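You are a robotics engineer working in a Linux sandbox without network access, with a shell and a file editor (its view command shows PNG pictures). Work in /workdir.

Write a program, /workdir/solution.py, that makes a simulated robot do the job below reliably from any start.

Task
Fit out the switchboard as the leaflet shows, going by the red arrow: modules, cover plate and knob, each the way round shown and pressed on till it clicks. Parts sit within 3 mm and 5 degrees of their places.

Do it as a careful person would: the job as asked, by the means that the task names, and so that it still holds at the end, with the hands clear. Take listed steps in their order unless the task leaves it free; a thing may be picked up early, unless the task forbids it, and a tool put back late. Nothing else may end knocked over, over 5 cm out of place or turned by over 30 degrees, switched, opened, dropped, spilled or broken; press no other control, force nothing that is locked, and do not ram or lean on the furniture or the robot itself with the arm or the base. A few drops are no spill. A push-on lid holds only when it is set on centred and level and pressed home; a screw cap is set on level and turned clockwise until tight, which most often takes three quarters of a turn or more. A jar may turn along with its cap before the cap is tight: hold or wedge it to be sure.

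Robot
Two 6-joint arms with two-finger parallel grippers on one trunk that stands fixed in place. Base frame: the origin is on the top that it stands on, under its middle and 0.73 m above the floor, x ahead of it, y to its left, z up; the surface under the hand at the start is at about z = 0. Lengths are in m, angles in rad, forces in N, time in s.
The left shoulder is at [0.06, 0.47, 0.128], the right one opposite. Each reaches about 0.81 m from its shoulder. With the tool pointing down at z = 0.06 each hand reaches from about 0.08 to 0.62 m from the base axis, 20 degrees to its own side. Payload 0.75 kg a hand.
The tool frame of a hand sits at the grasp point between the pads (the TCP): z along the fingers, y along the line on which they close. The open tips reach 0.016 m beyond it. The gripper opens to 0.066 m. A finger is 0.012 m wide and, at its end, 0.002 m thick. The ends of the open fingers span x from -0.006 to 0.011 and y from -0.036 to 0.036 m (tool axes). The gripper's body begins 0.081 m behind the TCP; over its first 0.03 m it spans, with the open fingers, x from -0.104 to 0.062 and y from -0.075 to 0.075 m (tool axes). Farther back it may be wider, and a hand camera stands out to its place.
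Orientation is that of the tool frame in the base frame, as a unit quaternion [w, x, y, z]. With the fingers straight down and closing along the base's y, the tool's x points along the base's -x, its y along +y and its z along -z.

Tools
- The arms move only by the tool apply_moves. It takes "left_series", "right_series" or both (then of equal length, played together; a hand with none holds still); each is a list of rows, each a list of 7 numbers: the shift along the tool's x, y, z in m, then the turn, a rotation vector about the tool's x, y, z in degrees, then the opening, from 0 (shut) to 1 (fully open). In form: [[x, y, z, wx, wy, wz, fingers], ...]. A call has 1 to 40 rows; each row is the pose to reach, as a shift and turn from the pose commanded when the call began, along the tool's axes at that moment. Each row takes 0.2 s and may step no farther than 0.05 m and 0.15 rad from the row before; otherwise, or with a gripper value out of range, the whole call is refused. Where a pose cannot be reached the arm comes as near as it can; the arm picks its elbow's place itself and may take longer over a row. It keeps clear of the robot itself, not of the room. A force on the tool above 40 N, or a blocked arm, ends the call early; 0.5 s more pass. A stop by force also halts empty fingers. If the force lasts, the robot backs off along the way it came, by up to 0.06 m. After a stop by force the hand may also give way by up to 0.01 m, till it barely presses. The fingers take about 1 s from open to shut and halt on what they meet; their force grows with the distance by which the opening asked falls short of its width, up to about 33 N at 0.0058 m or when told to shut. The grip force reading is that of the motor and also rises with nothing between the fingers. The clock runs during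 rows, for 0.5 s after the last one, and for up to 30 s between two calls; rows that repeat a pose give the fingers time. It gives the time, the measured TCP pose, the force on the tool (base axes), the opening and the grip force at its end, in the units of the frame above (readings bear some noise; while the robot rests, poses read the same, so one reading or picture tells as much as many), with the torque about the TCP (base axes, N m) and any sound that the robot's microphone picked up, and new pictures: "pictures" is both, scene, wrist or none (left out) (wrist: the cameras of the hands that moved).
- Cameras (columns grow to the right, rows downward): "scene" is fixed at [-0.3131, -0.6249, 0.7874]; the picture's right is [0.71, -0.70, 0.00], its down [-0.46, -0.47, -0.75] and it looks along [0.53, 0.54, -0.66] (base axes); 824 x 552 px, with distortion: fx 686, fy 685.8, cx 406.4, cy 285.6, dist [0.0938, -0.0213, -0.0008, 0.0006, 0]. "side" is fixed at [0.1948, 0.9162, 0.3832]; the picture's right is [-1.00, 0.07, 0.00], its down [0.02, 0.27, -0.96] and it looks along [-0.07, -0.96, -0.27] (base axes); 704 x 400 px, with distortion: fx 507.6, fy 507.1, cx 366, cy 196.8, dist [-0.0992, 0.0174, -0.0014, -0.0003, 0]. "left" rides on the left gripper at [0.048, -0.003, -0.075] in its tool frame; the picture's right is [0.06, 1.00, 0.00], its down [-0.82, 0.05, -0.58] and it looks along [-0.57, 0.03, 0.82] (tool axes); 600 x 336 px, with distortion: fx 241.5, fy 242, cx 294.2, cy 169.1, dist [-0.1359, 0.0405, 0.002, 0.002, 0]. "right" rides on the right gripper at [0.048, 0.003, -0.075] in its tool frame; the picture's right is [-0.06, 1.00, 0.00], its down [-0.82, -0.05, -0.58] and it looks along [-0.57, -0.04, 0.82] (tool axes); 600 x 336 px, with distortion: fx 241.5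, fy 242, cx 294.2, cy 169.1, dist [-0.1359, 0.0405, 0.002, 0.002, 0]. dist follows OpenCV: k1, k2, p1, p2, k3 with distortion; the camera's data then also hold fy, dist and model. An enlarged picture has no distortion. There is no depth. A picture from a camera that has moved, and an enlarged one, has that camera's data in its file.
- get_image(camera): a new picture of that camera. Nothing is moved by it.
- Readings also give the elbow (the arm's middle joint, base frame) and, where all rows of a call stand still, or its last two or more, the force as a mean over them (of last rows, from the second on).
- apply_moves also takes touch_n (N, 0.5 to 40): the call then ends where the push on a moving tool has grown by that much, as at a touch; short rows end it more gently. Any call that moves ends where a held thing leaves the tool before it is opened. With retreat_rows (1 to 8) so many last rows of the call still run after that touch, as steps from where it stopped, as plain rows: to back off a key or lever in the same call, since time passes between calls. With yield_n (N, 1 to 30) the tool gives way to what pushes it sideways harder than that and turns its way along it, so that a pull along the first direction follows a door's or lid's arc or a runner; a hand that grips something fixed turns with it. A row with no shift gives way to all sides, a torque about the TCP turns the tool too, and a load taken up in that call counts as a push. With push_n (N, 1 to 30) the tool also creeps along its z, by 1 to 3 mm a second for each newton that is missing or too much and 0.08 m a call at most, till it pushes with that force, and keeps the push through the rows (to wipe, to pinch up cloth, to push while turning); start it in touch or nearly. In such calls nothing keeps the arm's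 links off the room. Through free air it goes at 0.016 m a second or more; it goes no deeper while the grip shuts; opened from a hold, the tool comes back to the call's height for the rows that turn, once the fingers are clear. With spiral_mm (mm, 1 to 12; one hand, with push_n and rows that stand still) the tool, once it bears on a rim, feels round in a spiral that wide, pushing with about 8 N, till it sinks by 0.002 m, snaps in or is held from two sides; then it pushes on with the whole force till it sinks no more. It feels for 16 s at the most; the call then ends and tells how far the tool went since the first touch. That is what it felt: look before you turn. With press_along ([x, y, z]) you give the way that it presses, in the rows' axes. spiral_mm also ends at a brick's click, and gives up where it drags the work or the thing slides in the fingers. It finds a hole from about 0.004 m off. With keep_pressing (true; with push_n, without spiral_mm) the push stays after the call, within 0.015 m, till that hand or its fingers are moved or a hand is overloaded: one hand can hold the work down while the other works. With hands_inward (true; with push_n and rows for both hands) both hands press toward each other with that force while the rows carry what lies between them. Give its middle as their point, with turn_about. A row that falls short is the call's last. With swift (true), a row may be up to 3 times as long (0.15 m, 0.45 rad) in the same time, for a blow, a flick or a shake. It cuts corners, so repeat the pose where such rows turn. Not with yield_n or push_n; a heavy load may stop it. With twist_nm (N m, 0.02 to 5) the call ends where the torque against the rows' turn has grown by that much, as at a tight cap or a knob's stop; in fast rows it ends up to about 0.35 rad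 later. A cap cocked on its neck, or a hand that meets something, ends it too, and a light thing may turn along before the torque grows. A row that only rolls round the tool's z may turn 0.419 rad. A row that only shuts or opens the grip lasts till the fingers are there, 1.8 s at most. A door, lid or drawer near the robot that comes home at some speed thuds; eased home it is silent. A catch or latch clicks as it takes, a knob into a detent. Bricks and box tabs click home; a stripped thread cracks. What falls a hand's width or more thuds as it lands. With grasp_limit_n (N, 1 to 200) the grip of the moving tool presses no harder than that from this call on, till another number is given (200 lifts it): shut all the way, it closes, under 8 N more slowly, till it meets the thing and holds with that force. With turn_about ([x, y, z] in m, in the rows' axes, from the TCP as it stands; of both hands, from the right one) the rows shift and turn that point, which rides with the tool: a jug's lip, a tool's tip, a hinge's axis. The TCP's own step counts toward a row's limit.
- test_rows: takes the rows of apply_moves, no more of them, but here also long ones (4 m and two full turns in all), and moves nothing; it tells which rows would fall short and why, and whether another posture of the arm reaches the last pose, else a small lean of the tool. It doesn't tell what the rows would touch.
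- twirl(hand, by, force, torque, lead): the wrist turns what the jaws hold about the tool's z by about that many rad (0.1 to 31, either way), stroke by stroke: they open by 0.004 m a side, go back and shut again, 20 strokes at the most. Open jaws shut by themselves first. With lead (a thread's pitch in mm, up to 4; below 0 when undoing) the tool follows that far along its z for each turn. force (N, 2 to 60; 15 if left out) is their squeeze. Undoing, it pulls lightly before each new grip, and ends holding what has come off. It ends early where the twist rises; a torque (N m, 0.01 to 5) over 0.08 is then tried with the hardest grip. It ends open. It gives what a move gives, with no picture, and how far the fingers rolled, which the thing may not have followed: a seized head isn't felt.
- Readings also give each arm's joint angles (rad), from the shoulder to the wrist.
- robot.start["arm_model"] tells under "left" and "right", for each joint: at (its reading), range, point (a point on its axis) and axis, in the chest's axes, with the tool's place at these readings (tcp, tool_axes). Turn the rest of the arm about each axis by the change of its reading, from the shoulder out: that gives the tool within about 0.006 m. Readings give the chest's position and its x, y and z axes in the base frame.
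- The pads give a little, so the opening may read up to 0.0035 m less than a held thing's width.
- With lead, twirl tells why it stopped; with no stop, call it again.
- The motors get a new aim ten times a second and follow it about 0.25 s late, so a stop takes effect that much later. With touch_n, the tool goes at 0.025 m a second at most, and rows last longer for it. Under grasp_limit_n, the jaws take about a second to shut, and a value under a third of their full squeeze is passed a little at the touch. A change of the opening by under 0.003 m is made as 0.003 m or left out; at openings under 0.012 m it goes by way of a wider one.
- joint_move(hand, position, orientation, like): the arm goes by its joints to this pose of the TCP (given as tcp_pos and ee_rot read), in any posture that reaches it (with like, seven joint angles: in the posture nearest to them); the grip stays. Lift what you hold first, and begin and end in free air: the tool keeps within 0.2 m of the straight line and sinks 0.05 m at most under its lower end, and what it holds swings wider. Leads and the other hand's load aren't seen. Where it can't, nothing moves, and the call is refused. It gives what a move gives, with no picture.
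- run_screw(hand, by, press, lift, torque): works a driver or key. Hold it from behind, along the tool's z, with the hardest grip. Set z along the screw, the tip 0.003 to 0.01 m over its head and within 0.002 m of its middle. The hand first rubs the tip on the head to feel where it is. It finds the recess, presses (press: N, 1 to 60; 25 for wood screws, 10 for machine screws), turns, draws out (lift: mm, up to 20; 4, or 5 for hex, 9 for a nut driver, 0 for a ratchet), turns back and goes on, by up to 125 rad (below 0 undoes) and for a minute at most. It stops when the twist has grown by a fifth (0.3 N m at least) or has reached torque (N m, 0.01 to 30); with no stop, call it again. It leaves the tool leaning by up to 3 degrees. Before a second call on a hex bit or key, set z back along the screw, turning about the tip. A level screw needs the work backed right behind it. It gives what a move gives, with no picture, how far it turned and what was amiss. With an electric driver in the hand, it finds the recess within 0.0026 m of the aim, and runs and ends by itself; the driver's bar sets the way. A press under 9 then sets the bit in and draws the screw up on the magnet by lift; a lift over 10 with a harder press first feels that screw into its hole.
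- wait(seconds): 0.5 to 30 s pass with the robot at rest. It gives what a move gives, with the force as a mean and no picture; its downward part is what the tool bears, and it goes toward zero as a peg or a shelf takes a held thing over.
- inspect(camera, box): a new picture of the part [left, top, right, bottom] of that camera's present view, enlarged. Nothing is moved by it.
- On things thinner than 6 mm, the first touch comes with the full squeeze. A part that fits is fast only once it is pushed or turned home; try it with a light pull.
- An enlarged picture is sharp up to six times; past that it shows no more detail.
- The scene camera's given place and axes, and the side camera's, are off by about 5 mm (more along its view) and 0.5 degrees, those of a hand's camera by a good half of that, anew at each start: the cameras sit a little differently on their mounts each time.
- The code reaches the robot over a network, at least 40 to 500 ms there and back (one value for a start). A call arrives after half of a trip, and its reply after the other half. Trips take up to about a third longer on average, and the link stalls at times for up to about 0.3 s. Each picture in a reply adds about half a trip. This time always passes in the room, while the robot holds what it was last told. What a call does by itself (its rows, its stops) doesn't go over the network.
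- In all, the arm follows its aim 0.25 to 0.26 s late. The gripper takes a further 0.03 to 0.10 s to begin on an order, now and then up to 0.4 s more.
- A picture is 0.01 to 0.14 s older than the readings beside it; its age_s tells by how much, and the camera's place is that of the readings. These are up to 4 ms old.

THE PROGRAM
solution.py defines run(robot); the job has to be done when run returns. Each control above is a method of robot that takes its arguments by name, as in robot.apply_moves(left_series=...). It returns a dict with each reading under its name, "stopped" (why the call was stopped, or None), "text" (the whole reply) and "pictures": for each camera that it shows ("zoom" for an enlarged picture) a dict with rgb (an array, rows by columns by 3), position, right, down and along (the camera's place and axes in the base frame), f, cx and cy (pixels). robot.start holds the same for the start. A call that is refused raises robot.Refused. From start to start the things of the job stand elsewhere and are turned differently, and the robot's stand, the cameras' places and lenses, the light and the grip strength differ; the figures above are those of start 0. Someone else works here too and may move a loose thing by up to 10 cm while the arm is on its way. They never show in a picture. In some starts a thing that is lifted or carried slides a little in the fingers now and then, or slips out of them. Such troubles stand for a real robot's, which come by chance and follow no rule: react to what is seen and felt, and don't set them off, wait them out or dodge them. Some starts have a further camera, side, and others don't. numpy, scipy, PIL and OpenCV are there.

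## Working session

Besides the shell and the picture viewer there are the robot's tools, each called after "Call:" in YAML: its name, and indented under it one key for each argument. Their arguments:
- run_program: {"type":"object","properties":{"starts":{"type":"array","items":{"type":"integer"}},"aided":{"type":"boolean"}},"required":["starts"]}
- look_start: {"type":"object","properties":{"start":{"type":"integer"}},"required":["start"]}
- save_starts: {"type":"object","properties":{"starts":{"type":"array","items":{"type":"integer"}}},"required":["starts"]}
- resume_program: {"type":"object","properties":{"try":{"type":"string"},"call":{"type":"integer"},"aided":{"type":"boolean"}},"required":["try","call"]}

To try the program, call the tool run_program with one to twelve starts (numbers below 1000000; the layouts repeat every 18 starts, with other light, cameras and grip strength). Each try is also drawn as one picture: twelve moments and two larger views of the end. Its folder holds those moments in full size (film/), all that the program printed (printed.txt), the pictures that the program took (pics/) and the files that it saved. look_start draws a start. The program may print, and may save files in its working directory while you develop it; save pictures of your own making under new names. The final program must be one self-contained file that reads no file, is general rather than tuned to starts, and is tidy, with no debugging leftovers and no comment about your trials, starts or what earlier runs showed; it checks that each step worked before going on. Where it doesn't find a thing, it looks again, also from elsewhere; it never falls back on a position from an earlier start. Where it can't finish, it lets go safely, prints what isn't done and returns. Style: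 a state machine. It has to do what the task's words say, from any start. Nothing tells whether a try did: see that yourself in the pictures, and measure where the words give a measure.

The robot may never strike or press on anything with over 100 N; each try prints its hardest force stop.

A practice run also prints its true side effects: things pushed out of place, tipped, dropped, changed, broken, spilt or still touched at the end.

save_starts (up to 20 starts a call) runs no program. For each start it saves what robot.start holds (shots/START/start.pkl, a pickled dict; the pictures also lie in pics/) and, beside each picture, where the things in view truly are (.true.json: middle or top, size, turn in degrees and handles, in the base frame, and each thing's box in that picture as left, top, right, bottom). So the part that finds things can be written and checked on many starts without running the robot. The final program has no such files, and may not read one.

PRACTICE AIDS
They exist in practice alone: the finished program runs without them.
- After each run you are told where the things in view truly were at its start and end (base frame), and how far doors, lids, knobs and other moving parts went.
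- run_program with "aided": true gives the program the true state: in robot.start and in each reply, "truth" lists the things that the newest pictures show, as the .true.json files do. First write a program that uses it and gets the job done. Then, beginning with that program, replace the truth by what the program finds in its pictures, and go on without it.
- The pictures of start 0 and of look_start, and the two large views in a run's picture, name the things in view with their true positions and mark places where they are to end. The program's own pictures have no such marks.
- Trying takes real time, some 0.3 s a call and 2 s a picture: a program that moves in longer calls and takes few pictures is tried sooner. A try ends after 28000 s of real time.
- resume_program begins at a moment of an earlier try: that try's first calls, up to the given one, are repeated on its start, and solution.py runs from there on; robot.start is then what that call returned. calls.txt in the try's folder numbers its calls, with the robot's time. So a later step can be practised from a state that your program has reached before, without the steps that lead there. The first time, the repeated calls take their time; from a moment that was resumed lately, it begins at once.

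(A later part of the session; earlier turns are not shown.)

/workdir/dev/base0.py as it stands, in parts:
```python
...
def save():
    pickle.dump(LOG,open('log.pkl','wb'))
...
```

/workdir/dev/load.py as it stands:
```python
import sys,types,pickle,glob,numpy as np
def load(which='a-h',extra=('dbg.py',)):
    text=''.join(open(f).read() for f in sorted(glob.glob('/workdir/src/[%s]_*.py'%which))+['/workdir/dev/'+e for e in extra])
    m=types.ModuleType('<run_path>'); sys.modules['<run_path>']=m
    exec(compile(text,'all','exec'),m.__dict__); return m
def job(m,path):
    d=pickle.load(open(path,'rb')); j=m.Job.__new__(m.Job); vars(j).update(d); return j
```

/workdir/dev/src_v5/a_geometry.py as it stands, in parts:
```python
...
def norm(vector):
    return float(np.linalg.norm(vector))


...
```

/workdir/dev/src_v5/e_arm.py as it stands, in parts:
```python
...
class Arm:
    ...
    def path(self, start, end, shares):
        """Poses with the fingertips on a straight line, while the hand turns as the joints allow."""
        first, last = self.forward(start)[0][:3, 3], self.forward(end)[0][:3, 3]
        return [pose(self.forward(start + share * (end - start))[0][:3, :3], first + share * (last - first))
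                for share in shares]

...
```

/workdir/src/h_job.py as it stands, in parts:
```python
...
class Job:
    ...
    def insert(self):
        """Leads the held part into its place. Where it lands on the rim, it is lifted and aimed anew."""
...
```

```bash
cd /workdir && cp solution.py dev/final_v3.py && cp -r src dev/src_v6 && grep -n "charger" src/*.py && ls runs/039_start254/pics | wc -l && ls runs/039_start254/pics | head -20 && cat dev/mont.py && cat dev/t31.py
```

```text
src/d_parts.py:7:        (-ROW, (("indicator", 1), ("socket", 2), ("charger", 2), ("blank", 1))))
src/d_parts.py:39:    width = PITCH * (2 if kind in ("regulator", "socket", "charger") else 1)
src/d_parts.py:40:    shape.block(width - 0.62, LENGTH, -HEAD, 0, 1.0, 0 if kind in ("charger", "blank") else -1, 1.0, "head")
src/d_parts.py:44:        shape.line(start, end, EZ, unit(np.cross(end - start, EZ)), +1, 0.2 if kind == "charger" else 1.0, "neck")
src/d_parts.py:57:    elif kind == "charger":
src/f_search.py:8:LOOKALIKES = dict(switch=2, regulator=4, socket=4, charger=4, knob=18, base=2)
src/f_search.py:74:    if kind in ("charger", "drum"):
src/h_job.py:21:SYMMETRIC = ("indicator", "charger", "blank", "plate")
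356
000_left.json
000_left.png
000_right.json
000_right.png
000_scene.json
000_scene.png
000_side.json
000_side.png
003_zoom.json
003_zoom.png
007_zoom.json
007_zoom.png
009_zoom.json
009_zoom.png
012_zoom.json
012_zoom.png
018_zoom.json
018_zoom.png
023_zoom.json
023_zoom.png
import sys,glob
from PIL import Image, ImageDraw
def mont(fs,out,cols=3,w=600):
    ims=[Image.open(f).convert('RGB') for f in fs]
    ims=[im.resize((w,int(im.height*w/im.width))) if im.width!=w else im for im in ims]
    h=max(im.height for im in ims); rows=(len(ims)+cols-1)//cols
    W=Image.new('RGB',(w*cols,h*rows))
    for i,(im,f) in enumerate(zip(ims,fs)):
        ImageDraw.Draw(im).text((2,2),f.split('/')[-1],fill=(255,255,0))
        W.paste(im,((i%cols)*w,(i//cols)*h))
    W.save(out)
if __name__=='__main__':
    mont(sys.argv[3:],'/workdir/pics/v.png',int(sys.argv[1]),int(sys.argv[2]))
import sys,json,os; sys.path.insert(0,'/workdir/dev')
from load import *
from PIL import Image
m=load(); np_=np
st=pickle.load(open('/workdir/shots/0/start.pkl','rb'))
class R: start=st
NOM={s:m.Arm(R,s).mount for s in ('left','right')}
def pic(path):
    d=json.load(open(path+'.json')); d['rgb']=np.array(Image.open(path+'.png').convert('RGB')); return m.Picture(d)
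def finger_pics(r):
    out=[]
    for f in sorted(glob.glob(r+'/pics/0[01]*_zoom.json'))[:2]:
        p=pic(f[:-5]); side='left' if p.eye[1]>0 else 'right'; out.append((side,p,p.pose@NOM[side]))
    return out
if __name__=='__main__':
    os.makedirs('/tmp/f',exist_ok=True); os.chdir('/tmp/f'); os.system('rm -f /tmp/f/*')
    for r in sys.argv[1:]:
        for side,p,hand in finger_pics('/workdir/runs/'+r):
            shape=m.finger_shape(0.066)
            fit=m.Fit([p],shape,hand,m.stiffness(3,0.4),(5,4,3,2,1.5,1,0.6,0.5))
            M=m.inv(fit.pose)@p.pose
            print(r,side,'q%.2f'%fit.quality,(M[:3,3]*1000).round(1))
            m.draw(p,[(shape,fit.pose)],r+side)
```

View /workdir/runs/039_start254/film.png

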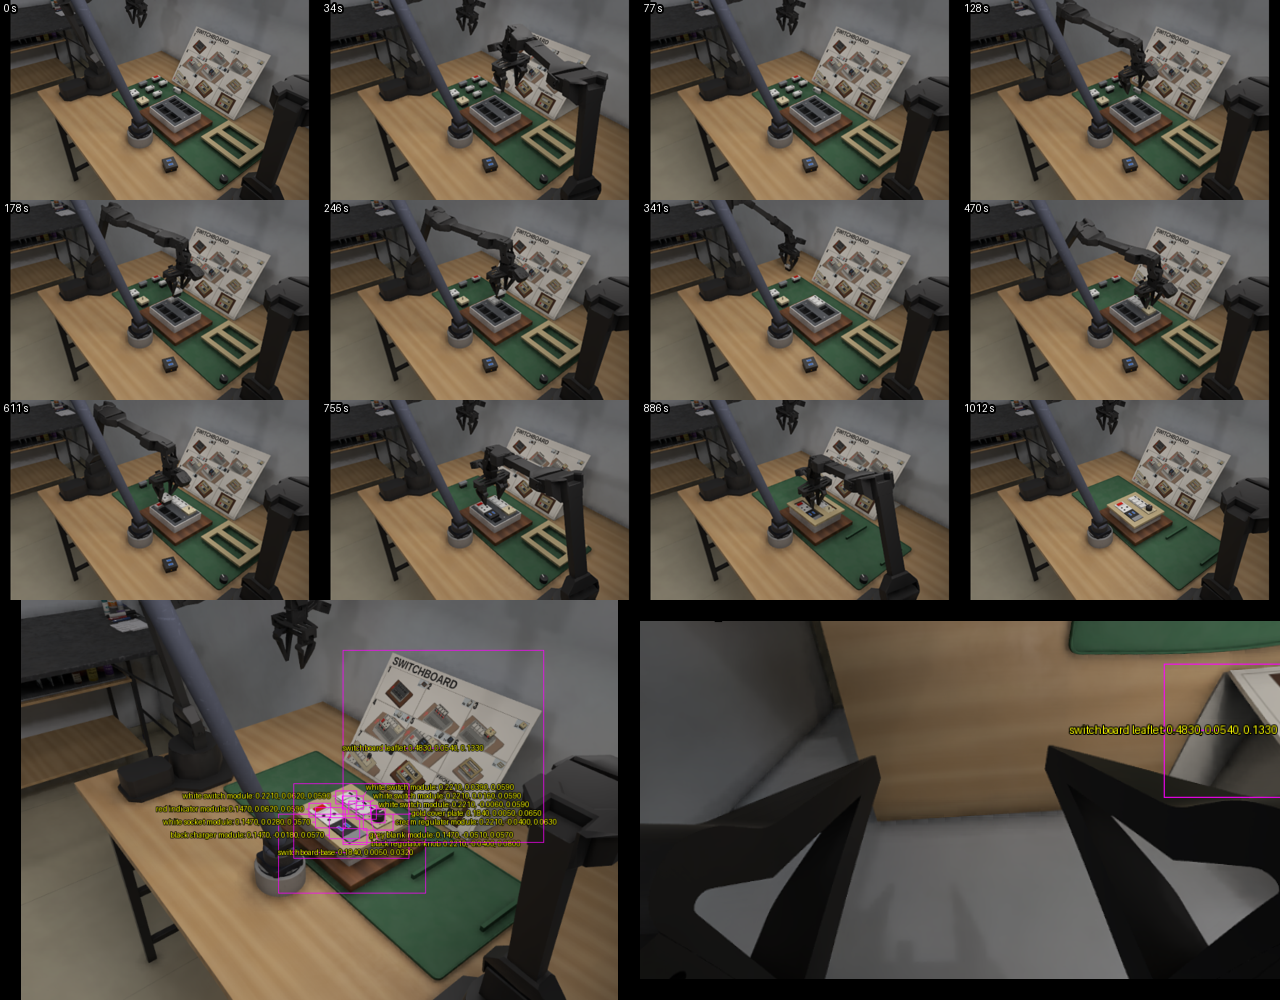

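```bash
cd /workdir && sed -n 30,110p src/d_parts.py; cat > dev/t60.py <<'E'
import sys; sys.path.insert(0,'/workdir/dev')
from t31 import *
import cv2
# the nearest pictures of the charger where it starts
def best(run, where, n=3):
    out=[]
    for f in sorted(glob.glob(f'/workdir/runs/{run}/pics/*_zoom.json')):
        d=json.load(open(f))
        eye=np.array(d['position']); v=np.array(where)-eye
        along=np.array(d['along']); z=v@along
        if z<=0: continue
        u=d['cx']+d['f']*(v@np.array(d['right']))/z; w=d['cy']+d['f']*(v@np.array(d['down']))/z
        im=Image.open(f[:-5]+'.png')
        if 0.2*im.width<u<0.8*im.width and 0.2*im.height<w<0.8*im.height and np.linalg.norm(v)<0.2:
            out.append((f[:-5]+'.png',round(np.linalg.norm(v),3),round(d['f']/z/1000,1)))
    return out
for run,where in (('039_start254',(0.0,-0.181,0.03)),('039_start255',(0.109,-0.18,0.034))):
    for o in best(run,where): print(o)
E
python3 dev/t60.py
```

```text
    shape.polygon([(x - 108, y, -33.6) for x, y in arrow], 0, 1.0, "arrow")
    for x in (-60, 60):
        shape.circle(x, 0, 3.4, 0.5, -1, 0.3, "screw")
    return shape.close()


def module_shape(kind):
    """The origin is the middle of the head's top face."""
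    shape = Shape(kind, 2.0)
    width = PITCH * (2 if kind in ("regulator", "socket", "charger") else 1)
    shape.block(width - 0.62, LENGTH, -HEAD, 0, 1.0, 0 if kind in ("charger", "blank") else -1, 1.0, "head")
    shape.block(width - 4.65, 35.85, -HEAD - BODY, -HEAD, 0.3, 0, 0.7, "body", skip_top=True)
    neck = [np.array([i * (width - 4.65) / 2, j * 17.9, -HEAD]) for i, j in CORNERS]
    for start, end in zip(neck, np.roll(neck, -1, 0)):
        shape.line(start, end, EZ, unit(np.cross(end - start, EZ)), +1, 0.2 if kind == "charger" else 1.0, "neck")
    if kind == "switch":
        def on_rocker(x, y, lift=0.0):
            return x, y, 2.35 - 0.069 * y + lift
        shape.solid((-9.3, -19.7, 0), (9.3, 0, 2.3))
        shape.solid((-9.3, 0, 0), (9.3, 19.7, 1.0))
        shape.polygon([on_rocker(9.35 * i, 19.8 * j) for i, j in CORNERS], -1, 0.2, "rocker")
        shape.polygon([on_rocker(5.92 * i, 14.08 + 2.95 * j, 0.2) for i, j in CORNERS], +1, 1.5, "mark")
    elif kind == "indicator":
        shape.block(14.8, 27.8, 0, 3.1, 1.4, 0, 1.0, "mark")
    elif kind == "socket":
        for x, y, radius in ((0, 12.55, 4.62), (-8.9, -9, 3.78), (8.9, -9, 3.78)):
            shape.circle(x, y, radius, 0.35, +1, 1.5, "mark")
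    elif kind == "charger":
        for y in (-9, 9):
            shape.rectangle(0, y, 17.2, 8.2, 0.6, -1, 1.5, "mark")
    elif kind == "blank":
        top = [np.array([i * (width / 2 - 0.6), j * (LENGTH / 2 - 0.3), -0.3]) for i, j in CORNERS]
        for start, end in zip(top, np.roll(top, -1, 0)):
            shape.line(start, end, EZ, unit(np.cross(end - start, EZ)), 0, 0.4, "crease")
    elif kind == "regulator":
        for i, j in itertools.product((-1, 1), repeat=2):
            shape.circle(16.05 * i, 9.4 * j, 1.38, 0.1, +1, 0.7, "dot")
        for k in (-1, 1):
            shape.line((0, 15, 0.1), (3.4 * k, 21.35, 0.1), unit((6.35 * k, -3.4, 0)), EZ, +1, 3.0, "mark")
        shape.solid((-3, -3, 0), (3, 3, SHAFT))
    return shape.close()


def plate_shape():
    """The origin is the middle of the top face. From close by, only its far end tells how far along it lies."""
    shape = Shape("plate", 3.0)
    shape.slides = (0, 4, -4, 8, -8, 12, -12, 16, -16)
    half_x, half_y = 68.5, 23.6
    frames = ((0, 92, 82, 1), (ROW, half_x, half_y, -1), (-ROW, half_x, half_y, -1))
    for (y, width, length, outward), (z, face) in itertools.product(frames, ((0, EZ), (-10, -EZ))):
        corners = [np.array([i * width, y + j * length, z]) for i, j in CORNERS]
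        for start, end in zip(corners, np.roll(corners, -1, 0)):
            out = outward * unit(np.cross(end - start, EZ))
            shape.line(start, end, out, face, 0, 1 + abs(out[0]), "edge", out, 0.6)
            if outward < 0 and z == 0 and out[0]:
                shape.line(start, end, EZ, out, 0, 0.7, "crease")
    for low, high in ((-82, -ROW - half_y), (half_y - ROW, ROW - half_y), (ROW + half_y, 82)):
        shape.solid((-91.7, low + 0.3, -9.7), (91.7, high - 0.3, -0.3))
    for low, high in ((-92, -half_x), (half_x, 92)):
        shape.solid((low + 0.3, -81.7, -9.7), (high - 0.3, 81.7, -0.3))
    return shape.close()


def knob_shape(kind):
    """The origin is the middle of the top face. A drum is a knob without its mark, for when it has fallen."""
    shape = Shape(kind, 1.5)
    for angle in np.arange(56) * 2 * np.pi / 56:
        out, before, after = (rot(EZ * (angle + k * np.pi / 56)) @ EX for k in (0, -1, 1))
        for z, face in ((0, EZ), (-16, -EZ)):
            shape.add(13.4 * out + z * EZ, np.cross(EZ, out), out, face, +1, 1.0, "rim", out, 0.8)
        if kind == "drum":
            shape.line(13.4 * out, 13.4 * out - 16 * EZ, out, before, +1, 1.0, "side", after, inset=2)
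    if kind == "knob":
        shape.rectangle(0, 7.26, 2.7, 10.8, 0.65, -1, 2.0, "mark")
    for x, y in ((12.3, 5), (9.4, 9.4), (5, 12.3)):
        shape.solid((-x, -y, -15.7), (x, y, -0.3))
    return shape.close()


def leaflet_shape():
    """The origin is the middle of its foot."""
('/workdir/runs/039_start254/pics/610_zoom.png', np.float64(0.157), np.float64(2.6))
('/workdir/runs/039_start254/pics/614_zoom.png', np.float64(0.129), np.float64(3.8))
('/workdir/runs/039_start254/pics/616_zoom.png', np.float64(0.111), np.float64(3.8))
('/workdir/runs/039_start254/pics/621_zoom.png', np.float64(0.109), np.float64(3.3))
('/workdir/runs/039_start255/pics/526_zoom.png', np.float64(0.16), np.float64(2.8))
('/workdir/runs/039_start255/pics/530_zoom.png', np.float64(0.129), np.float64(3.6))
('/workdir/runs/039_start255/pics/532_zoom.png', np.float64(0.112), np.float64(3.6))
('/workdir/runs/039_start255/pics/537_zoom.png', np.float64(0.111), np.float64(3.1))
```

```bash
cd /workdir && python3 dev/mont.py 2 600 runs/039_start254/pics/{610,614}_zoom.png runs/039_start255/pics/{526,530}_zoom.png && python3 - <<'E'
from PIL import Image
import numpy as np
im=np.array(Image.open('/workdir/pics/v.png')).astype(float)
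Image.fromarray((255*(im/255)**0.55).astype('uint8')).save('/workdir/pics/v.png')
E
```

```text
(no output)
```

View /workdir/pics/v.png

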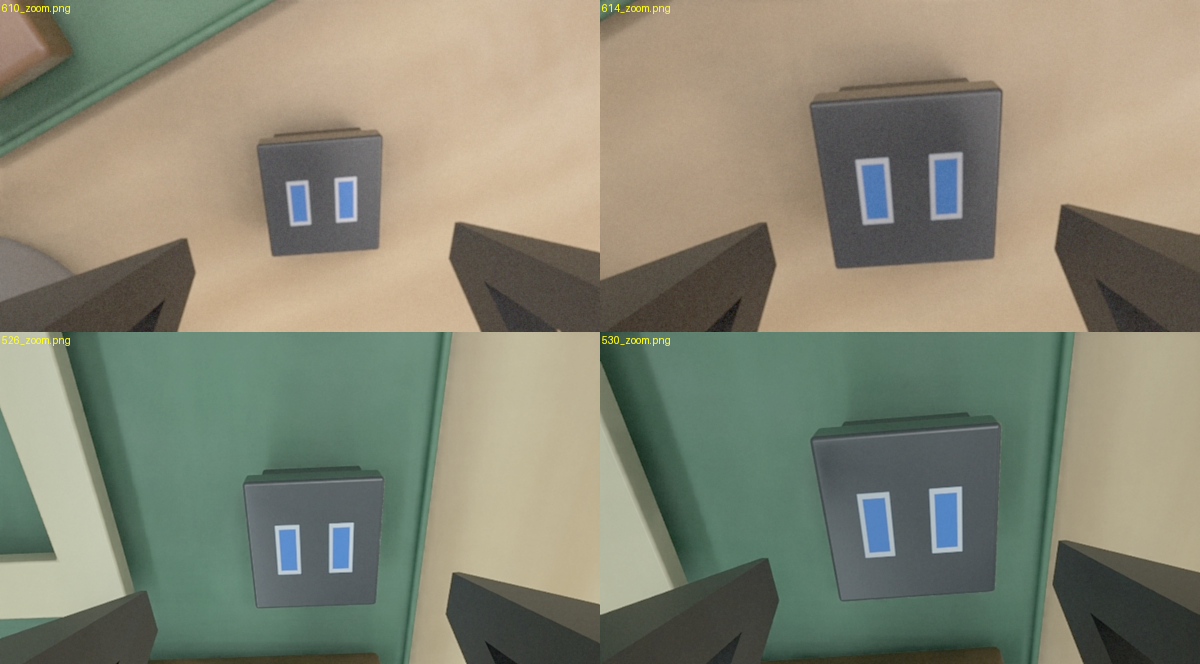

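Call:
run_program:
  starts: [264,265,266,267,268,269,300,302,304,90210,431877,777001]

```text
start 264: the program ran to its end; ended at 1584 s after 959 calls; force stops 0; side effects: none; picture: runs/040_start264/film.png
truly, at the start (base frame, m): switchboard base middle [0.184, 0.005, 0.032], turned -90.0 degrees; white switch module middle [0.314, 0.185, 0.021], turned -90.0 degrees; white switch module middle [0.314, 0.245, 0.021], turned -90.0 degrees; white switch module middle [0.229, 0.185, 0.021], turned -90.0 degrees; white switch module middle [0.229, 0.245, 0.021], turned -90.0 degrees; red indicator module middle [0.314, 0.305, 0.021], turned -90.0 degrees; grey blank module middle [0.229, 0.305, 0.019], turned -90.0 degrees; white socket module middle [0.139, 0.26, 0.019], turned -90.0 degrees; black charger module middle [0.109, -0.18, 0.019], turned -90.0 degrees; cream regulator module middle [0.03, 0.092, 0.021], turned 179.0 degrees; gold cover plate middle [0.264, -0.245, 0.021], turned -90.0 degrees; black regulator knob middle [0.11, -0.326, 0.012], turned 75.0 degrees
truly, at the end (base frame, m): switchboard base middle [0.184, 0.005, 0.032], turned -90.0 degrees; white switch module middle [0.221, 0.039, 0.059], turned -90.0 degrees; white switch module middle [0.221, -0.006, 0.059], turned -89.0 degrees; white switch module middle [0.221, 0.062, 0.059], turned -89.0 degrees; white switch module middle [0.221, 0.016, 0.059], turned -90.0 degrees; red indicator module middle [0.147, 0.062, 0.059], turned -90.0 degrees; grey blank module middle [0.147, -0.051, 0.057], turned -90.0 degrees; white socket module middle [0.147, 0.028, 0.057], turned -91.0 degrees; black charger module middle [0.147, -0.018, 0.057], turned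 -90.0 degrees; cream regulator module middle [0.221, -0.04, 0.063], turned -90.0 degrees; gold cover plate middle [0.184, 0.005, 0.065], turned -91.0 degrees; black regulator knob middle [0.221, -0.04, 0.08], turned -92.0 degrees

start 265: the program ran to its end; ended at 922 s after 761 calls; force stops 0; side effects: none; picture: runs/040_start265/film.png
truly, at the start (base frame, m): switchboard base middle [0.184, 0.005, 0.032], turned -90.0 degrees; white switch module middle [0.314, 0.185, 0.021], turned -90.0 degrees; white switch module middle [0.314, 0.245, 0.021], turned -90.0 degrees; white switch module middle [0.229, 0.185, 0.021], turned -90.0 degrees; white switch module middle [0.229, 0.245, 0.021], turned -90.0 degrees; red indicator module middle [0.314, 0.305, 0.021], turned -90.0 degrees; grey blank module middle [0.229, 0.305, 0.019], turned -90.0 degrees; white socket module middle [0.139, 0.26, 0.019], turned -90.0 degrees; black charger module middle [0.109, -0.18, 0.019], turned -90.0 degrees; cream regulator module middle [0.139, 0.18, 0.025], turned -90.0 degrees; gold cover plate middle [0.264, -0.245, 0.021], turned -90.0 degrees; black regulator knob middle [0.109, -0.265, 0.012], turned -90.0 degrees
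truly, at the end (base frame, m): switchboard base middle [0.184, 0.005, 0.032], turned -90.0 degrees; white switch module middle [0.221, 0.039, 0.059], turned -89.0 degrees; white switch module middle [0.221, -0.006, 0.059], turned -90.0 degrees; white switch module middle [0.221, 0.061, 0.059], turned -90.0 degrees; white switch module middle [0.221, 0.016, 0.059], turned -89.0 degrees; red indicator module middle [0.147, 0.061, 0.059], turned -91.0 degrees; grey blank module middle [0.147, -0.052, 0.057], turned -90.0 degrees; white socket module middle [0.147, 0.027, 0.057], turned -90.0 degrees; black charger module middle [0.147, -0.018, 0.057], turned -90.0 degrees; cream regulator module middle [0.221, -0.04, 0.063], turned -90.0 degrees; gold cover plate middle [0.184, 0.005, 0.065], turned -90.0 degrees; black regulator knob middle [0.221, -0.04, 0.08], turned -91.0 degrees

start 266: the program ran to its end; ended at 1335 s after 823 calls; force stops 0; side effects: none; picture: runs/040_start266/film.png
truly, at the start (base frame, m): switchboard base middle [0.184, 0.005, 0.032], turned -90.0 degrees; white switch module middle [0.314, 0.185, 0.021], turned -90.0 degrees; white switch module middle [0.314, 0.245, 0.021], turned -90.0 degrees; white switch module middle [0.229, 0.185, 0.021], turned -90.0 degrees; white switch module middle [0.229, 0.245, 0.021], turned -90.0 degrees; red indicator module middle [0.314, 0.305, 0.021], turned -90.0 degrees; grey blank module middle [0.229, 0.305, 0.019], turned -90.0 degrees; white socket module middle [0.139, 0.26, 0.019], turned -90.0 degrees; black charger module middle [0.109, -0.18, 0.019], turned -90.0 degrees; cream regulator module middle [0.004, 0.181, 0.021], turned -148.0 degrees; gold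 cover plate middle [0.264, -0.245, 0.021], turned -90.0 degrees; black regulator knob middle [0.015, -0.313, 0.008], turned 146.0 degrees
truly, at the end (base frame, m): switchboard base middle [0.184, 0.005, 0.032], turned -90.0 degrees; white switch module middle [0.221, 0.039, 0.059], turned -89.0 degrees; white switch module middle [0.221, -0.006, 0.059], turned -89.0 degrees; white switch module middle [0.221, 0.062, 0.059], turned -90.0 degrees; white switch module middle [0.221, 0.016, 0.059], turned -90.0 degrees; red indicator module middle [0.147, 0.062, 0.059], turned -90.0 degrees; grey blank module middle [0.147, -0.051, 0.057], turned -90.0 degrees; white socket module middle [0.147, 0.028, 0.057], turned -90.0 degrees; black charger module middle [0.147, -0.017, 0.057], turned -90.0 degrees; cream regulator module middle [0.221, -0.04, 0.063], turned -90.0 degrees; gold cover plate middle [0.184, 0.005, 0.065], turned -90.0 degrees; black regulator knob middle [0.221, -0.04, 0.08], turned -90.0 degrees

start 267: the program ran to its end; ended at 1516 s after 1183 calls; force stops 0; side effects: none; picture: runs/040_start267/film.png
truly, at the start (base frame, m): switchboard base middle [0.184, 0.005, 0.032], turned -90.0 degrees; white switch module middle [0.334, 0.084, 0.015], turned 144.0 degrees; white switch module middle [0.314, 0.245, 0.021], turned -90.0 degrees; white switch module middle [0.229, 0.185, 0.021], turned -90.0 degrees; white switch module middle [0.229, 0.245, 0.021], turned -90.0 degrees; red indicator module middle [0.314, 0.305, 0.021], turned -90.0 degrees; grey blank module middle [0.229, 0.305, 0.019], turned -90.0 degrees; white socket module middle [0.139, 0.26, 0.019], turned -90.0 degrees; black charger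 module middle [0.109, -0.18, 0.019], turned -90.0 degrees; cream regulator module middle [0.139, 0.18, 0.025], turned -90.0 degrees; gold cover plate middle [0.264, -0.245, 0.021], turned -90.0 degrees; black regulator knob middle [0.048, -0.328, 0.008], turned 65.0 degrees; switchboard leaflet middle [0.487, 0.027, 0.133], turned -90.0 degrees
truly, at the end (base frame, m): switchboard base middle [0.184, 0.005, 0.032], turned -90.0 degrees; white switch module middle [0.221, -0.007, 0.059], turned -91.0 degrees; white switch module middle [0.221, 0.016, 0.059], turned -90.0 degrees; white switch module middle [0.221, 0.061, 0.059], turned -91.0 degrees; white switch module middle [0.221, 0.039, 0.059], turned -92.0 degrees; red indicator module middle [0.147, 0.061, 0.059], turned -91.0 degrees; grey blank module middle [0.147, -0.052, 0.057], turned -91.0 degrees; white socket module middle [0.147, 0.027, 0.057], turned -90.0 degrees; black charger module middle [0.147, -0.018, 0.057], turned -90.0 degrees; cream regulator module middle [0.221, -0.04, 0.063], turned -90.0 degrees; gold cover plate middle [0.184, 0.005, 0.065], turned -90.0 degrees; black regulator knob middle [0.221, -0.04, 0.08], turned -91.0 degrees
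stopped in row 9 (left hand): the held thing left the tool; the commanded pose is now the measured one
stopped in row 7 (right hand): the held thing left the tool; the commanded pose is now the measured one
stopped in row 11 (right hand): the held thing left the tool; the commanded pose is now the measured one
the plate is not in its seat

start 268: the program ran to its end; ended at 1527 s after 965 calls; force stops 0; side effects: none; picture: runs/040_start268/film.png
truly, at the start (base frame, m): switchboard base middle [0.184, 0.005, 0.032], turned -90.0 degrees; white switch module middle [0.314, 0.185, 0.021], turned -90.0 degrees; white switch module middle [0.314, 0.245, 0.021], turned -90.0 degrees; white switch module middle [0.229, 0.185, 0.021], turned -90.0 degrees; white switch module middle [0.229, 0.245, 0.021], turned -90.0 degrees; red indicator module middle [0.314, 0.305, 0.021], turned -90.0 degrees; grey blank module middle [0.229, 0.305, 0.019], turned -90.0 degrees; white socket module middle [0.139, 0.26, 0.019], turned -90.0 degrees; black charger module middle [0.109, -0.18, 0.019], turned -90.0 degrees; cream regulator module middle [0.025, 0.107, 0.021], turned -13.0 degrees; gold cover plate middle [0.264, -0.245, 0.021], turned -90.0 degrees; black regulator knob middle [-0.033, -0.263, 0.008], turned 18.0 degrees
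truly, at the end (base frame, m): switchboard base middle [0.184, 0.005, 0.032], turned -90.0 degrees; white switch module middle [0.221, 0.039, 0.059], turned -90.0 degrees; white switch module middle [0.221, -0.007, 0.059], turned -89.0 degrees; white switch module middle [0.221, 0.061, 0.059], turned -91.0 degrees; white switch module middle [0.221, 0.016, 0.059], turned -90.0 degrees; red indicator module middle [0.147, 0.061, 0.059], turned -90.0 degrees; grey blank module middle [0.147, -0.052, 0.057], turned -91.0 degrees; white socket module middle [0.147, 0.027, 0.057], turned -90.0 degrees; black charger module middle [0.147, -0.018, 0.057], turned -90.0 degrees; cream regulator module middle [0.221, -0.04, 0.063], turned -90.0 degrees; gold cover plate middle [0.184, 0.005, 0.065], turned -90.0 degrees; black regulator knob middle [0.221, -0.04, 0.08], turned -89.0 degrees

start 269: the program ran to its end; ended at 1033 s after 829 calls; force stops 0; side effects: none; picture: runs/040_start269/film.png
truly, at the start (base frame, m): switchboard base middle [0.184, 0.005, 0.032], turned -90.0 degrees; white switch module middle [0.342, 0.127, 0.016], turned 179.0 degrees; white switch module middle [0.314, 0.245, 0.021], turned -90.0 degrees; white switch module middle [0.229, 0.185, 0.021], turned -90.0 degrees; white switch module middle [0.229, 0.245, 0.021], turned -90.0 degrees; red indicator module middle [0.314, 0.305, 0.021], turned -90.0 degrees; grey blank module middle [0.229, 0.305, 0.019], turned -90.0 degrees; white socket module middle [0.139, 0.26, 0.019], turned -90.0 degrees; black charger module middle [0.109, -0.18, 0.019], turned -90.0 degrees; cream regulator module middle [0.139, 0.18, 0.025], turned -90.0 degrees; gold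 cover plate middle [0.264, -0.245, 0.021], turned -90.0 degrees; black regulator knob middle [-0.032, -0.256, 0.008], turned 84.0 degrees
truly, at the end (base frame, m): switchboard base middle [0.184, 0.005, 0.032], turned -90.0 degrees; white switch module middle [0.221, -0.006, 0.059], turned -89.0 degrees; white switch module middle [0.221, 0.016, 0.059], turned -89.0 degrees; white switch module middle [0.221, 0.062, 0.059], turned -90.0 degrees; white switch module middle [0.221, 0.039, 0.059], turned -90.0 degrees; red indicator module middle [0.147, 0.062, 0.059], turned -90.0 degrees; grey blank module middle [0.147, -0.051, 0.057], turned -89.0 degrees; white socket module middle [0.147, 0.028, 0.057], turned -90.0 degrees; black charger module middle [0.147, -0.017, 0.057], turned -89.0 degrees; cream regulator module middle [0.221, -0.04, 0.063], turned -90.0 degrees; gold cover plate middle [0.184, 0.005, 0.065], turned -90.0 degrees; black regulator knob middle [0.221, -0.04, 0.08], turned -92.0 degrees

start 300: the program ran to its end; ended at 1335 s after 897 calls; force stops 0; side effects: none; picture: runs/040_start300/film.png
truly, at the start (base frame, m): switchboard base middle [0.184, 0.005, 0.032], turned -90.0 degrees; white switch module middle [0.314, 0.185, 0.021], turned -90.0 degrees; white switch module middle [0.314, 0.245, 0.021], turned -90.0 degrees; white switch module middle [0.229, 0.185, 0.021], turned -90.0 degrees; white switch module middle [0.229, 0.245, 0.021], turned -90.0 degrees; red indicator module middle [0.314, 0.305, 0.021], turned -90.0 degrees; grey blank module middle [0.229, 0.305, 0.019], turned -90.0 degrees; white socket module middle [0.139, 0.26, 0.019], turned -90.0 degrees; black charger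 module middle [0.109, -0.18, 0.019], turned -90.0 degrees; cream regulator module middle [0.03, 0.092, 0.021], turned 179.0 degrees; gold cover plate middle [0.264, -0.245, 0.021], turned -90.0 degrees; black regulator knob middle [0.11, -0.326, 0.012], turned 75.0 degrees
truly, at the end (base frame, m): switchboard base middle [0.184, 0.005, 0.032], turned -90.0 degrees; white switch module middle [0.221, 0.039, 0.059], turned -90.0 degrees; white switch module middle [0.221, -0.006, 0.059], turned -90.0 degrees; white switch module middle [0.221, 0.061, 0.059], turned -91.0 degrees; white switch module middle [0.221, 0.016, 0.059], turned -90.0 degrees; red indicator module middle [0.147, 0.061, 0.059], turned -90.0 degrees; grey blank module middle [0.147, -0.052, 0.057], turned -91.0 degrees; white socket module middle [0.147, 0.027, 0.057], turned -89.0 degrees; black charger module middle [0.147, -0.018, 0.057], turned -90.0 degrees; cream regulator module middle [0.221, -0.04, 0.063], turned -90.0 degrees; gold cover plate middle [0.184, 0.005, 0.065], turned -91.0 degrees; black regulator knob middle [0.221, -0.04, 0.08], turned -90.0 degrees

start 302: the program ran to its end; ended at 1027 s after 816 calls; force stops 0; side effects: none; picture: runs/040_start302/film.png
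truly, at the start (base frame, m): switchboard base middle [0.184, 0.005, 0.032], turned -90.0 degrees; white switch module middle [0.314, 0.185, 0.021], turned -90.0 degrees; white switch module middle [0.314, 0.245, 0.021], turned -90.0 degrees; white switch module middle [0.229, 0.185, 0.021], turned -90.0 degrees; white switch module middle [0.229, 0.245, 0.021], turned -90.0 degrees; red indicator module middle [0.314, 0.305, 0.021], turned -90.0 degrees; grey blank module middle [0.229, 0.305, 0.019], turned -90.0 degrees; white socket module middle [0.139, 0.26, 0.019], turned -90.0 degrees; black charger module middle [0.109, -0.18, 0.019], turned -90.0 degrees; cream regulator module middle [0.004, 0.181, 0.021], turned -148.0 degrees; gold cover plate middle [0.264, -0.245, 0.021], turned -90.0 degrees; black regulator knob middle [0.015, -0.313, 0.008], turned 146.0 degrees
truly, at the end (base frame, m): switchboard base middle [0.184, 0.005, 0.032], turned -90.0 degrees; white switch module middle [0.221, 0.039, 0.059], turned -89.0 degrees; white switch module middle [0.221, -0.007, 0.059], turned -90.0 degrees; white switch module middle [0.221, 0.061, 0.059], turned -90.0 degrees; white switch module middle [0.221, 0.016, 0.059], turned -90.0 degrees; red indicator module middle [0.147, 0.061, 0.059], turned -90.0 degrees; grey blank module middle [0.147, -0.052, 0.057], turned -89.0 degrees; white socket module middle [0.147, 0.027, 0.057], turned -90.0 degrees; black charger module middle [0.147, -0.018, 0.057], turned -90.0 degrees; cream regulator module middle [0.221, -0.04, 0.063], turned -90.0 degrees; gold cover plate middle [0.184, 0.005, 0.065], turned -90.0 degrees; black regulator knob middle [0.221, -0.04, 0.08], turned -89.0 degrees

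start 304: the program ran to its end; ended at 1099 s after 896 calls; force stops 0; side effects: none; picture: runs/040_start304/film.png
truly, at the start (base frame, m): switchboard base middle [0.184, 0.005, 0.032], turned -90.0 degrees; white switch module middle [0.314, 0.185, 0.021], turned -90.0 degrees; white switch module middle [0.314, 0.245, 0.021], turned -90.0 degrees; white switch module middle [0.229, 0.185, 0.021], turned -90.0 degrees; white switch module middle [0.229, 0.245, 0.021], turned -90.0 degrees; red indicator module middle [0.314, 0.305, 0.021], turned -90.0 degrees; grey blank module middle [0.229, 0.305, 0.019], turned -90.0 degrees; white socket module middle [0.139, 0.26, 0.019], turned -90.0 degrees; black charger module middle [0.109, -0.18, 0.019], turned -90.0 degrees; cream regulator module middle [0.025, 0.107, 0.021], turned -13.0 degrees; gold cover plate middle [0.264, -0.245, 0.021], turned -90.0 degrees; black regulator knob middle [-0.033, -0.263, 0.008], turned 18.0 degrees
truly, at the end (base frame, m): switchboard base middle [0.184, 0.005, 0.032], turned -90.0 degrees; white switch module middle [0.221, 0.039, 0.059], turned -91.0 degrees; white switch module middle [0.221, -0.007, 0.059], turned -91.0 degrees; white switch module middle [0.221, 0.061, 0.059], turned -90.0 degrees; white switch module middle [0.221, 0.016, 0.059], turned -90.0 degrees; red indicator module middle [0.147, 0.061, 0.059], turned -90.0 degrees; grey blank module middle [0.147, -0.052, 0.057], turned -90.0 degrees; white socket module middle [0.147, 0.027, 0.057], turned -90.0 degrees; black charger module middle [0.147, -0.018, 0.057], turned -90.0 degrees; cream regulator module middle [0.221, -0.04, 0.063], turned -90.0 degrees; gold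 cover plate middle [0.184, 0.005, 0.065], turned -90.0 degrees; black regulator knob middle [0.221, -0.04, 0.08], turned -89.0 degrees

start 90210: the program ran to its end; ended at 1298 s after 834 calls; force stops 0; side effects: none; picture: runs/040_start90210/film.png
truly, at the start (base frame, m): switchboard base middle [0.184, 0.005, 0.032], turned -90.0 degrees; white switch module middle [0.314, 0.185, 0.021], turned -90.0 degrees; white switch module middle [0.314, 0.245, 0.021], turned -90.0 degrees; white switch module middle [0.229, 0.185, 0.021], turned -90.0 degrees; white switch module middle [0.229, 0.245, 0.021], turned -90.0 degrees; red indicator module middle [0.314, 0.305, 0.021], turned -90.0 degrees; grey blank module middle [0.229, 0.305, 0.019], turned -90.0 degrees; white socket module middle [0.139, 0.26, 0.019], turned -90.0 degrees; black charger module middle [0.109, -0.18, 0.019], turned -90.0 degrees; cream regulator module middle [0.03, 0.092, 0.021], turned 179.0 degrees; gold cover plate middle [0.264, -0.245, 0.021], turned -90.0 degrees; black regulator knob middle [0.11, -0.326, 0.012], turned 75.0 degrees; switchboard leaflet middle [0.481, 0.0, 0.133], turned -90.0 degrees; green parts tray middle [0.214, 0.0, 0.008], turned -90.0 degrees
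truly, at the end (base frame, m): switchboard base middle [0.184, 0.005, 0.032], turned -90.0 degrees; white switch module middle [0.221, 0.039, 0.059], turned -90.0 degrees; white switch module middle [0.221, -0.007, 0.059], turned -90.0 degrees; white switch module middle [0.221, 0.061, 0.059], turned -90.0 degrees; white switch module middle [0.221, 0.016, 0.059], turned -89.0 degrees; red indicator module middle [0.147, 0.061, 0.059], turned -90.0 degrees; grey blank module middle [0.147, -0.052, 0.057], turned -90.0 degrees; white socket module middle [0.147, 0.027, 0.057], turned -90.0 degrees; black charger module middle [0.147, -0.018, 0.057], turned -91.0 degrees; cream regulator module middle [0.221, -0.04, 0.063], turned -90.0 degrees; gold cover plate middle [0.184, 0.005, 0.065], turned -91.0 degrees; black regulator knob middle [0.221, -0.04, 0.08], turned -91.0 degrees

start 431877: the program ran to its end; ended at 1184 s after 825 calls; force stops 0; side effects: none; picture: runs/040_start431877/film.png
truly, at the start (base frame, m): switchboard base middle [0.184, 0.005, 0.032], turned -90.0 degrees; white switch module middle [0.314, 0.185, 0.021], turned -90.0 degrees; white switch module middle [0.314, 0.245, 0.021], turned -90.0 degrees; white switch module middle [0.229, 0.185, 0.021], turned -90.0 degrees; white switch module middle [0.229, 0.245, 0.021], turned -90.0 degrees; red indicator module middle [0.314, 0.305, 0.021], turned -90.0 degrees; grey blank module middle [0.229, 0.305, 0.019], turned -90.0 degrees; white socket module middle [0.139, 0.26, 0.019], turned -90.0 degrees; black charger module middle [0.109, -0.18, 0.019], turned -90.0 degrees; cream regulator module middle [0.139, 0.18, 0.025], turned -90.0 degrees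; gold cover plate middle [0.264, -0.245, 0.021], turned -90.0 degrees; black regulator knob middle [0.109, -0.265, 0.012], turned -90.0 degrees; switchboard leaflet middle [0.484, 0.019, 0.133], turned -89.0 degrees
truly, at the end (base frame, m): switchboard base middle [0.184, 0.005, 0.032], turned -90.0 degrees; white switch module middle [0.221, 0.039, 0.059], turned -90.0 degrees; white switch module middle [0.221, -0.006, 0.059], turned -90.0 degrees; white switch module middle [0.221, 0.062, 0.059], turned -90.0 degrees; white switch module middle [0.221, 0.016, 0.059], turned -90.0 degrees; red indicator module middle [0.147, 0.062, 0.059], turned -91.0 degrees; grey blank module middle [0.147, -0.051, 0.057], turned -90.0 degrees; white socket module middle [0.147, 0.028, 0.057], turned -90.0 degrees; black charger module middle [0.147, -0.017, 0.057], turned -90.0 degrees; cream regulator module middle [0.221, -0.04, 0.063], turned -91.0 degrees; gold cover plate middle [0.184, 0.005, 0.065], turned -89.0 degrees; black regulator knob middle [0.221, -0.04, 0.08], turned -92.0 degrees

start 777001: the program ran to its end; ended at 1171 s after 843 calls; force stops 0; side effects: none; picture: runs/040_start777001/film.png
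truly, at the start (base frame, m): switchboard base middle [0.184, 0.005, 0.032], turned -90.0 degrees; white switch module middle [0.314, 0.185, 0.021], turned -90.0 degrees; white switch module middle [0.314, 0.245, 0.021], turned -90.0 degrees; white switch module middle [0.229, 0.185, 0.021], turned -90.0 degrees; white switch module middle [0.229, 0.245, 0.021], turned -90.0 degrees; red indicator module middle [0.314, 0.305, 0.021], turned -90.0 degrees; grey blank module middle [0.229, 0.305, 0.019], turned -90.0 degrees; white socket module middle [0.139, 0.26, 0.019], turned -90.0 degrees; black charger module middle [0.109, -0.18, 0.019], turned -90.0 degrees; cream regulator module middle [0.139, 0.18, 0.025], turned -90.0 degrees; gold cover plate middle [0.264, -0.245, 0.021], turned -90.0 degrees; black regulator knob middle [0.109, -0.265, 0.012], turned -90.0 degrees
truly, at the end (base frame, m): switchboard base middle [0.184, 0.005, 0.032], turned -90.0 degrees; white switch module middle [0.221, 0.039, 0.059], turned -90.0 degrees; white switch module middle [0.221, -0.006, 0.059], turned -90.0 degrees; white switch module middle [0.221, 0.061, 0.059], turned -90.0 degrees; white switch module middle [0.221, 0.016, 0.059], turned -90.0 degrees; red indicator module middle [0.147, 0.061, 0.059], turned -89.0 degrees; grey blank module middle [0.147, -0.052, 0.057], turned -89.0 degrees; white socket module middle [0.147, 0.028, 0.057], turned -90.0 degrees; black charger module middle [0.147, -0.018, 0.057], turned -90.0 degrees; cream regulator module middle [0.221, -0.04, 0.063], turned -90.0 degrees; gold cover plate middle [0.184, 0.005, 0.065], turned -90.0 degrees; black regulator knob middle [0.221, -0.04, 0.08], turned -90.0 degrees
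```

View /workdir/runs/040_start267/film.png

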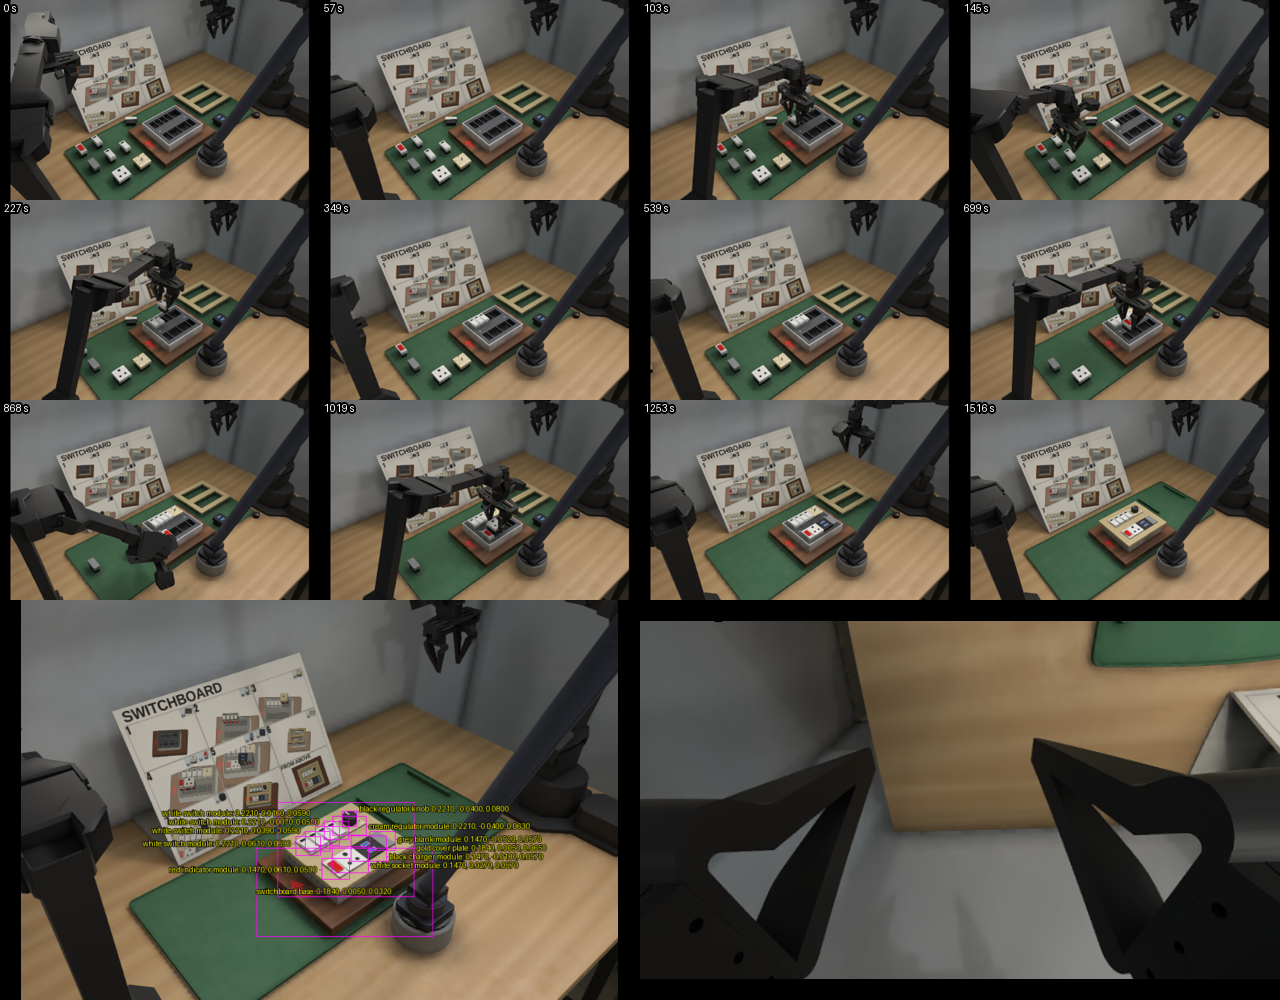

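```bash
cd /workdir && for r in 039_start253 039_start256 039_start261 040_start267; do echo "== $r"; cat runs/$r/printed.txt; grep -n -i "left the tool" runs/$r/calls.txt | cut -c1-220; done; head -5 runs/040_start267/calls.txt | cut -c1-200; grep -il "thud" runs/039*/calls.txt runs/040*/calls.txt
```

```text
== 039_start253
stopped in row 7 (right hand): the held thing left the tool; the commanded pose is now the measured one
== 039_start256
stopped in row 1 (right hand): the held thing left the tool; the commanded pose is now the measured one
== 039_start261
the switch is not seen in the fingers
== 040_start267
stopped in row 9 (left hand): the held thing left the tool; the commanded pose is now the measured one
stopped in row 7 (right hand): the held thing left the tool; the commanded pose is now the measured one
stopped in row 11 (right hand): the held thing left the tool; the commanded pose is now the measured one
the plate is not in its seat
1 2.6 s apply_moves
2 3.8 s apply_moves
3 3.9 s inspect
4 6.4 s apply_moves
5 7.4 s apply_moves
```

```bash
cd /workdir && sed -n 286,345p src/h_job.py; sed -n 60,175p runs/039_start261/calls.txt | awk '{printf "%s:%s:%s  ", $1,$2,substr($4,1,3)}'; echo; ls runs/039_start261/pics | grep png | sed -n 12,70p | tr '\n' ' '
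```

```text
            *((self.scan, self.near_view, spot, 0.09, "fallen") for spot in near),
            *last, *((self.scan, self.near_view, spot, 0.09, "anyhow") for spot in near)]

    def check_hold(self):
        """Sees how the part lies in the fingers, in which it may slide and swing; returns the angle of its swing."""
        arm, part, before = self.arm, self.part, self.move.held
        if not self.holds():
            raise Trouble(f"the {part.kind} is not in the fingers")
        part.pose = arm.pose @ before
        picture, others = arm.look(frame_of(part, 12)), [(self.assembly, self.base)]
        fit = Fit([picture], part.shape, part.pose, stiffness(1, 0.3), SETTLE[-2:], others)
        slid = find_again(picture, part.shape, part.pose, 0, others)
        fit = slid if slid.beats(fit, 0.04) else fit
        if fit.quality < 0.76:
            swung = best_fit(find_again(picture, part.shape, arm.pose @ spin(EY, angle * DEG) @ before, 10 * MM, others)
                             for angle in (0, 8, -8, 16, -16, 26, -26))
            fit = swung if swung.beats(fit, 0.1) else fit
        if fit.quality < 0.5:
            raise Trouble(f"the {part.kind} is not seen in the fingers")
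        part.pose, self.move.held = fit.pose, inv(arm.pose) @ fit.pose
        return norm(gap(before, self.move.held)[3:])

    def hover(self, step, back=0.0):
        """Brings the open hand over a seat and learns its error there."""
        seat = self.base @ step.seat
        if not self.arm.within_reach(self.hand_on(seat), np.pi, 0):
            self.use(self.arms_near(seat[:3, 3])[0])
        self.arm.opening = FULL_WIDTH
        self.travel(self.hand_on(seat) @ shift(back, 0, -35 * MM - back / 2), 0.1)
        self.arm.drive(self.arm.order)
        self.fix([] if step in self.fitted else [(SHAPES[step.kind], seat)])

    def at_seat(self, clicked):
        """The pose of the next part if it is seen at its seat, else None. After a click it is most likely down."""
        step, seat = self.step, self.base @ self.step.seat
        self.hover(step, 0.07 * (step.kind == "plate"))
        shape, picture = SHAPES[step.kind], self.arm.look(frame_of(Part(step.kind, seat), 10))
        down, *raised = (Fit([picture], shape, moved(seat, z * MM * EZ), stiffness((1.5, 1.5, 4), (2, 2, 5)), SETTLE,
                             [(self.assembly, self.base)]) for z in (0, 4, 9))
        fit = best_fit([down] + [fit for fit in raised if fit.beats(down, 0.12 * clicked)])
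        mark = fit.share("mark")
        return fit.pose if fit.quality > 0.6 and (mark is None or mark > 0.4) else None

    # --- states

    def get_ready(self):
        for self.arm in self.arms:
            self.arm.opening = FULL_WIDTH
            self.park()
            for height in (0.01, -0.06, 0.1):
                self.arm.lift(height)
                if self.arm.find_mount():
                    break
            else:
                raise Trouble("a hand's camera does not show its fingers")
        return self.find_base

    def find_base(self):
        """Finds the base with each camera, and the leaflet behind it."""
        self.base = None
60:94.4:app  61:95.5:app  62:95.7:ins  63:97.4:app  64:97.6:ins  65:99.5:app  66:101.3:app  67:103.2:app  68:103.4:ins  69:105.7:app  70:107.8:app  71:109.1:app  72:109.3:ins  73:109.7:ins  74:111.2:app  75:112.1:app  76:113.8:app  77:115.7:app  78:115.9:ins  79:116.3:ins  80:118.0:app  81:118.9:app  82:120.6:app  83:122.7:app  84:124.2:app  85:125.3:app  86:127.0:app  87:129.1:app  88:130.6:app  89:131.6:app  90:133.3:app  91:135.2:app  92:136.5:app  93:137.4:app  94:139.2:app  95:141.1:app  96:142.6:app  97:143.9:app  98:145.2:app  99:147.2:app  100:148.7:app  101:150.0:app  102:150.2:ins  103:150.6:ins  104:152.7:app  105:153.7:app  106:154.6:app  107:156.3:app  108:158.4:app  109:160.1:app  110:161.7:app  111:163.2:app  112:164.7:app  113:166.8:app  114:168.5:app  115:169.9:app  116:171.0:app  117:171.2:ins  118:171.6:ins  119:172.2:tes  120:173.5:app  121:175.8:app  122:177.4:app  123:178.5:app  124:178.7:ins  125:179.4:tes  126:180.8:app  127:181.9:app  128:182.1:ins  129:184.0:app  130:184.2:ins  131:185.8:app  132:187.4:app  133:189.3:app  134:189.5:ins  135:191.8:app  136:194.5:app  137:196.0:app  138:196.2:ins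  139:196.6:ins  140:198.1:app  141:199.0:app  142:200.7:app  143:202.7:app  144:202.8:ins  145:203.2:ins  146:204.9:app  147:205.8:app  148:207.5:app  149:209.5:app  150:211.0:app  151:211.9:app  152:213.6:app  153:215.7:app  154:217.3:app  155:218.2:app  156:219.9:app  157:222.0:app  158:223.6:app  159:225.1:app  160:226.4:app  161:228.3:app  162:229.9:app  163:231.0:app  164:231.2:ins  165:231.6:ins  166:233.7:app  167:234.6:app  168:235.5:app  169:237.2:app  170:239.3:app  171:241.1:app  172:242.6:app  173:244.1:app  174:245.6:app  175:247.8:app  
035_zoom.png 038_zoom.png 040_zoom.png 042_zoom.png 045_zoom.png 048_zoom.png 050_zoom.png 053_zoom.png 055_zoom.png 058_zoom.png 060_zoom.png 063_zoom.png 065_zoom.png 073_zoom.png 077_zoom.png 080_zoom.png 085_zoom.png 090_zoom.png 091_zoom.png 097_zoom.png 098_zoom.png 125_zoom.png 126_zoom.png 142_zoom.png 143_zoom.png 150_zoom.png 154_zoom.png 157_zoom.png 161_zoom.png 166_zoom.png 167_zoom.png 172_zoom.png 173_zoom.png 195_zoom.png 196_zoom.png 211_zoom.png 212_zoom.png 219_zoom.png 223_zoom.png 225_zoom.png 231_zoom.png 235_zoom.png 236_zoom.png 242_zoom.png 243_zoom.png 268_zoom.png 269_zoom.png 284_zoom.png 285_zoom.png 291_zoom.png 296_zoom.png 302_zoom.png 304_zoom.png 310_zoom.png 314_zoom.png 333_zoom.png 341_zoom.png 343_zoom.png 347_zoom.png 
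```

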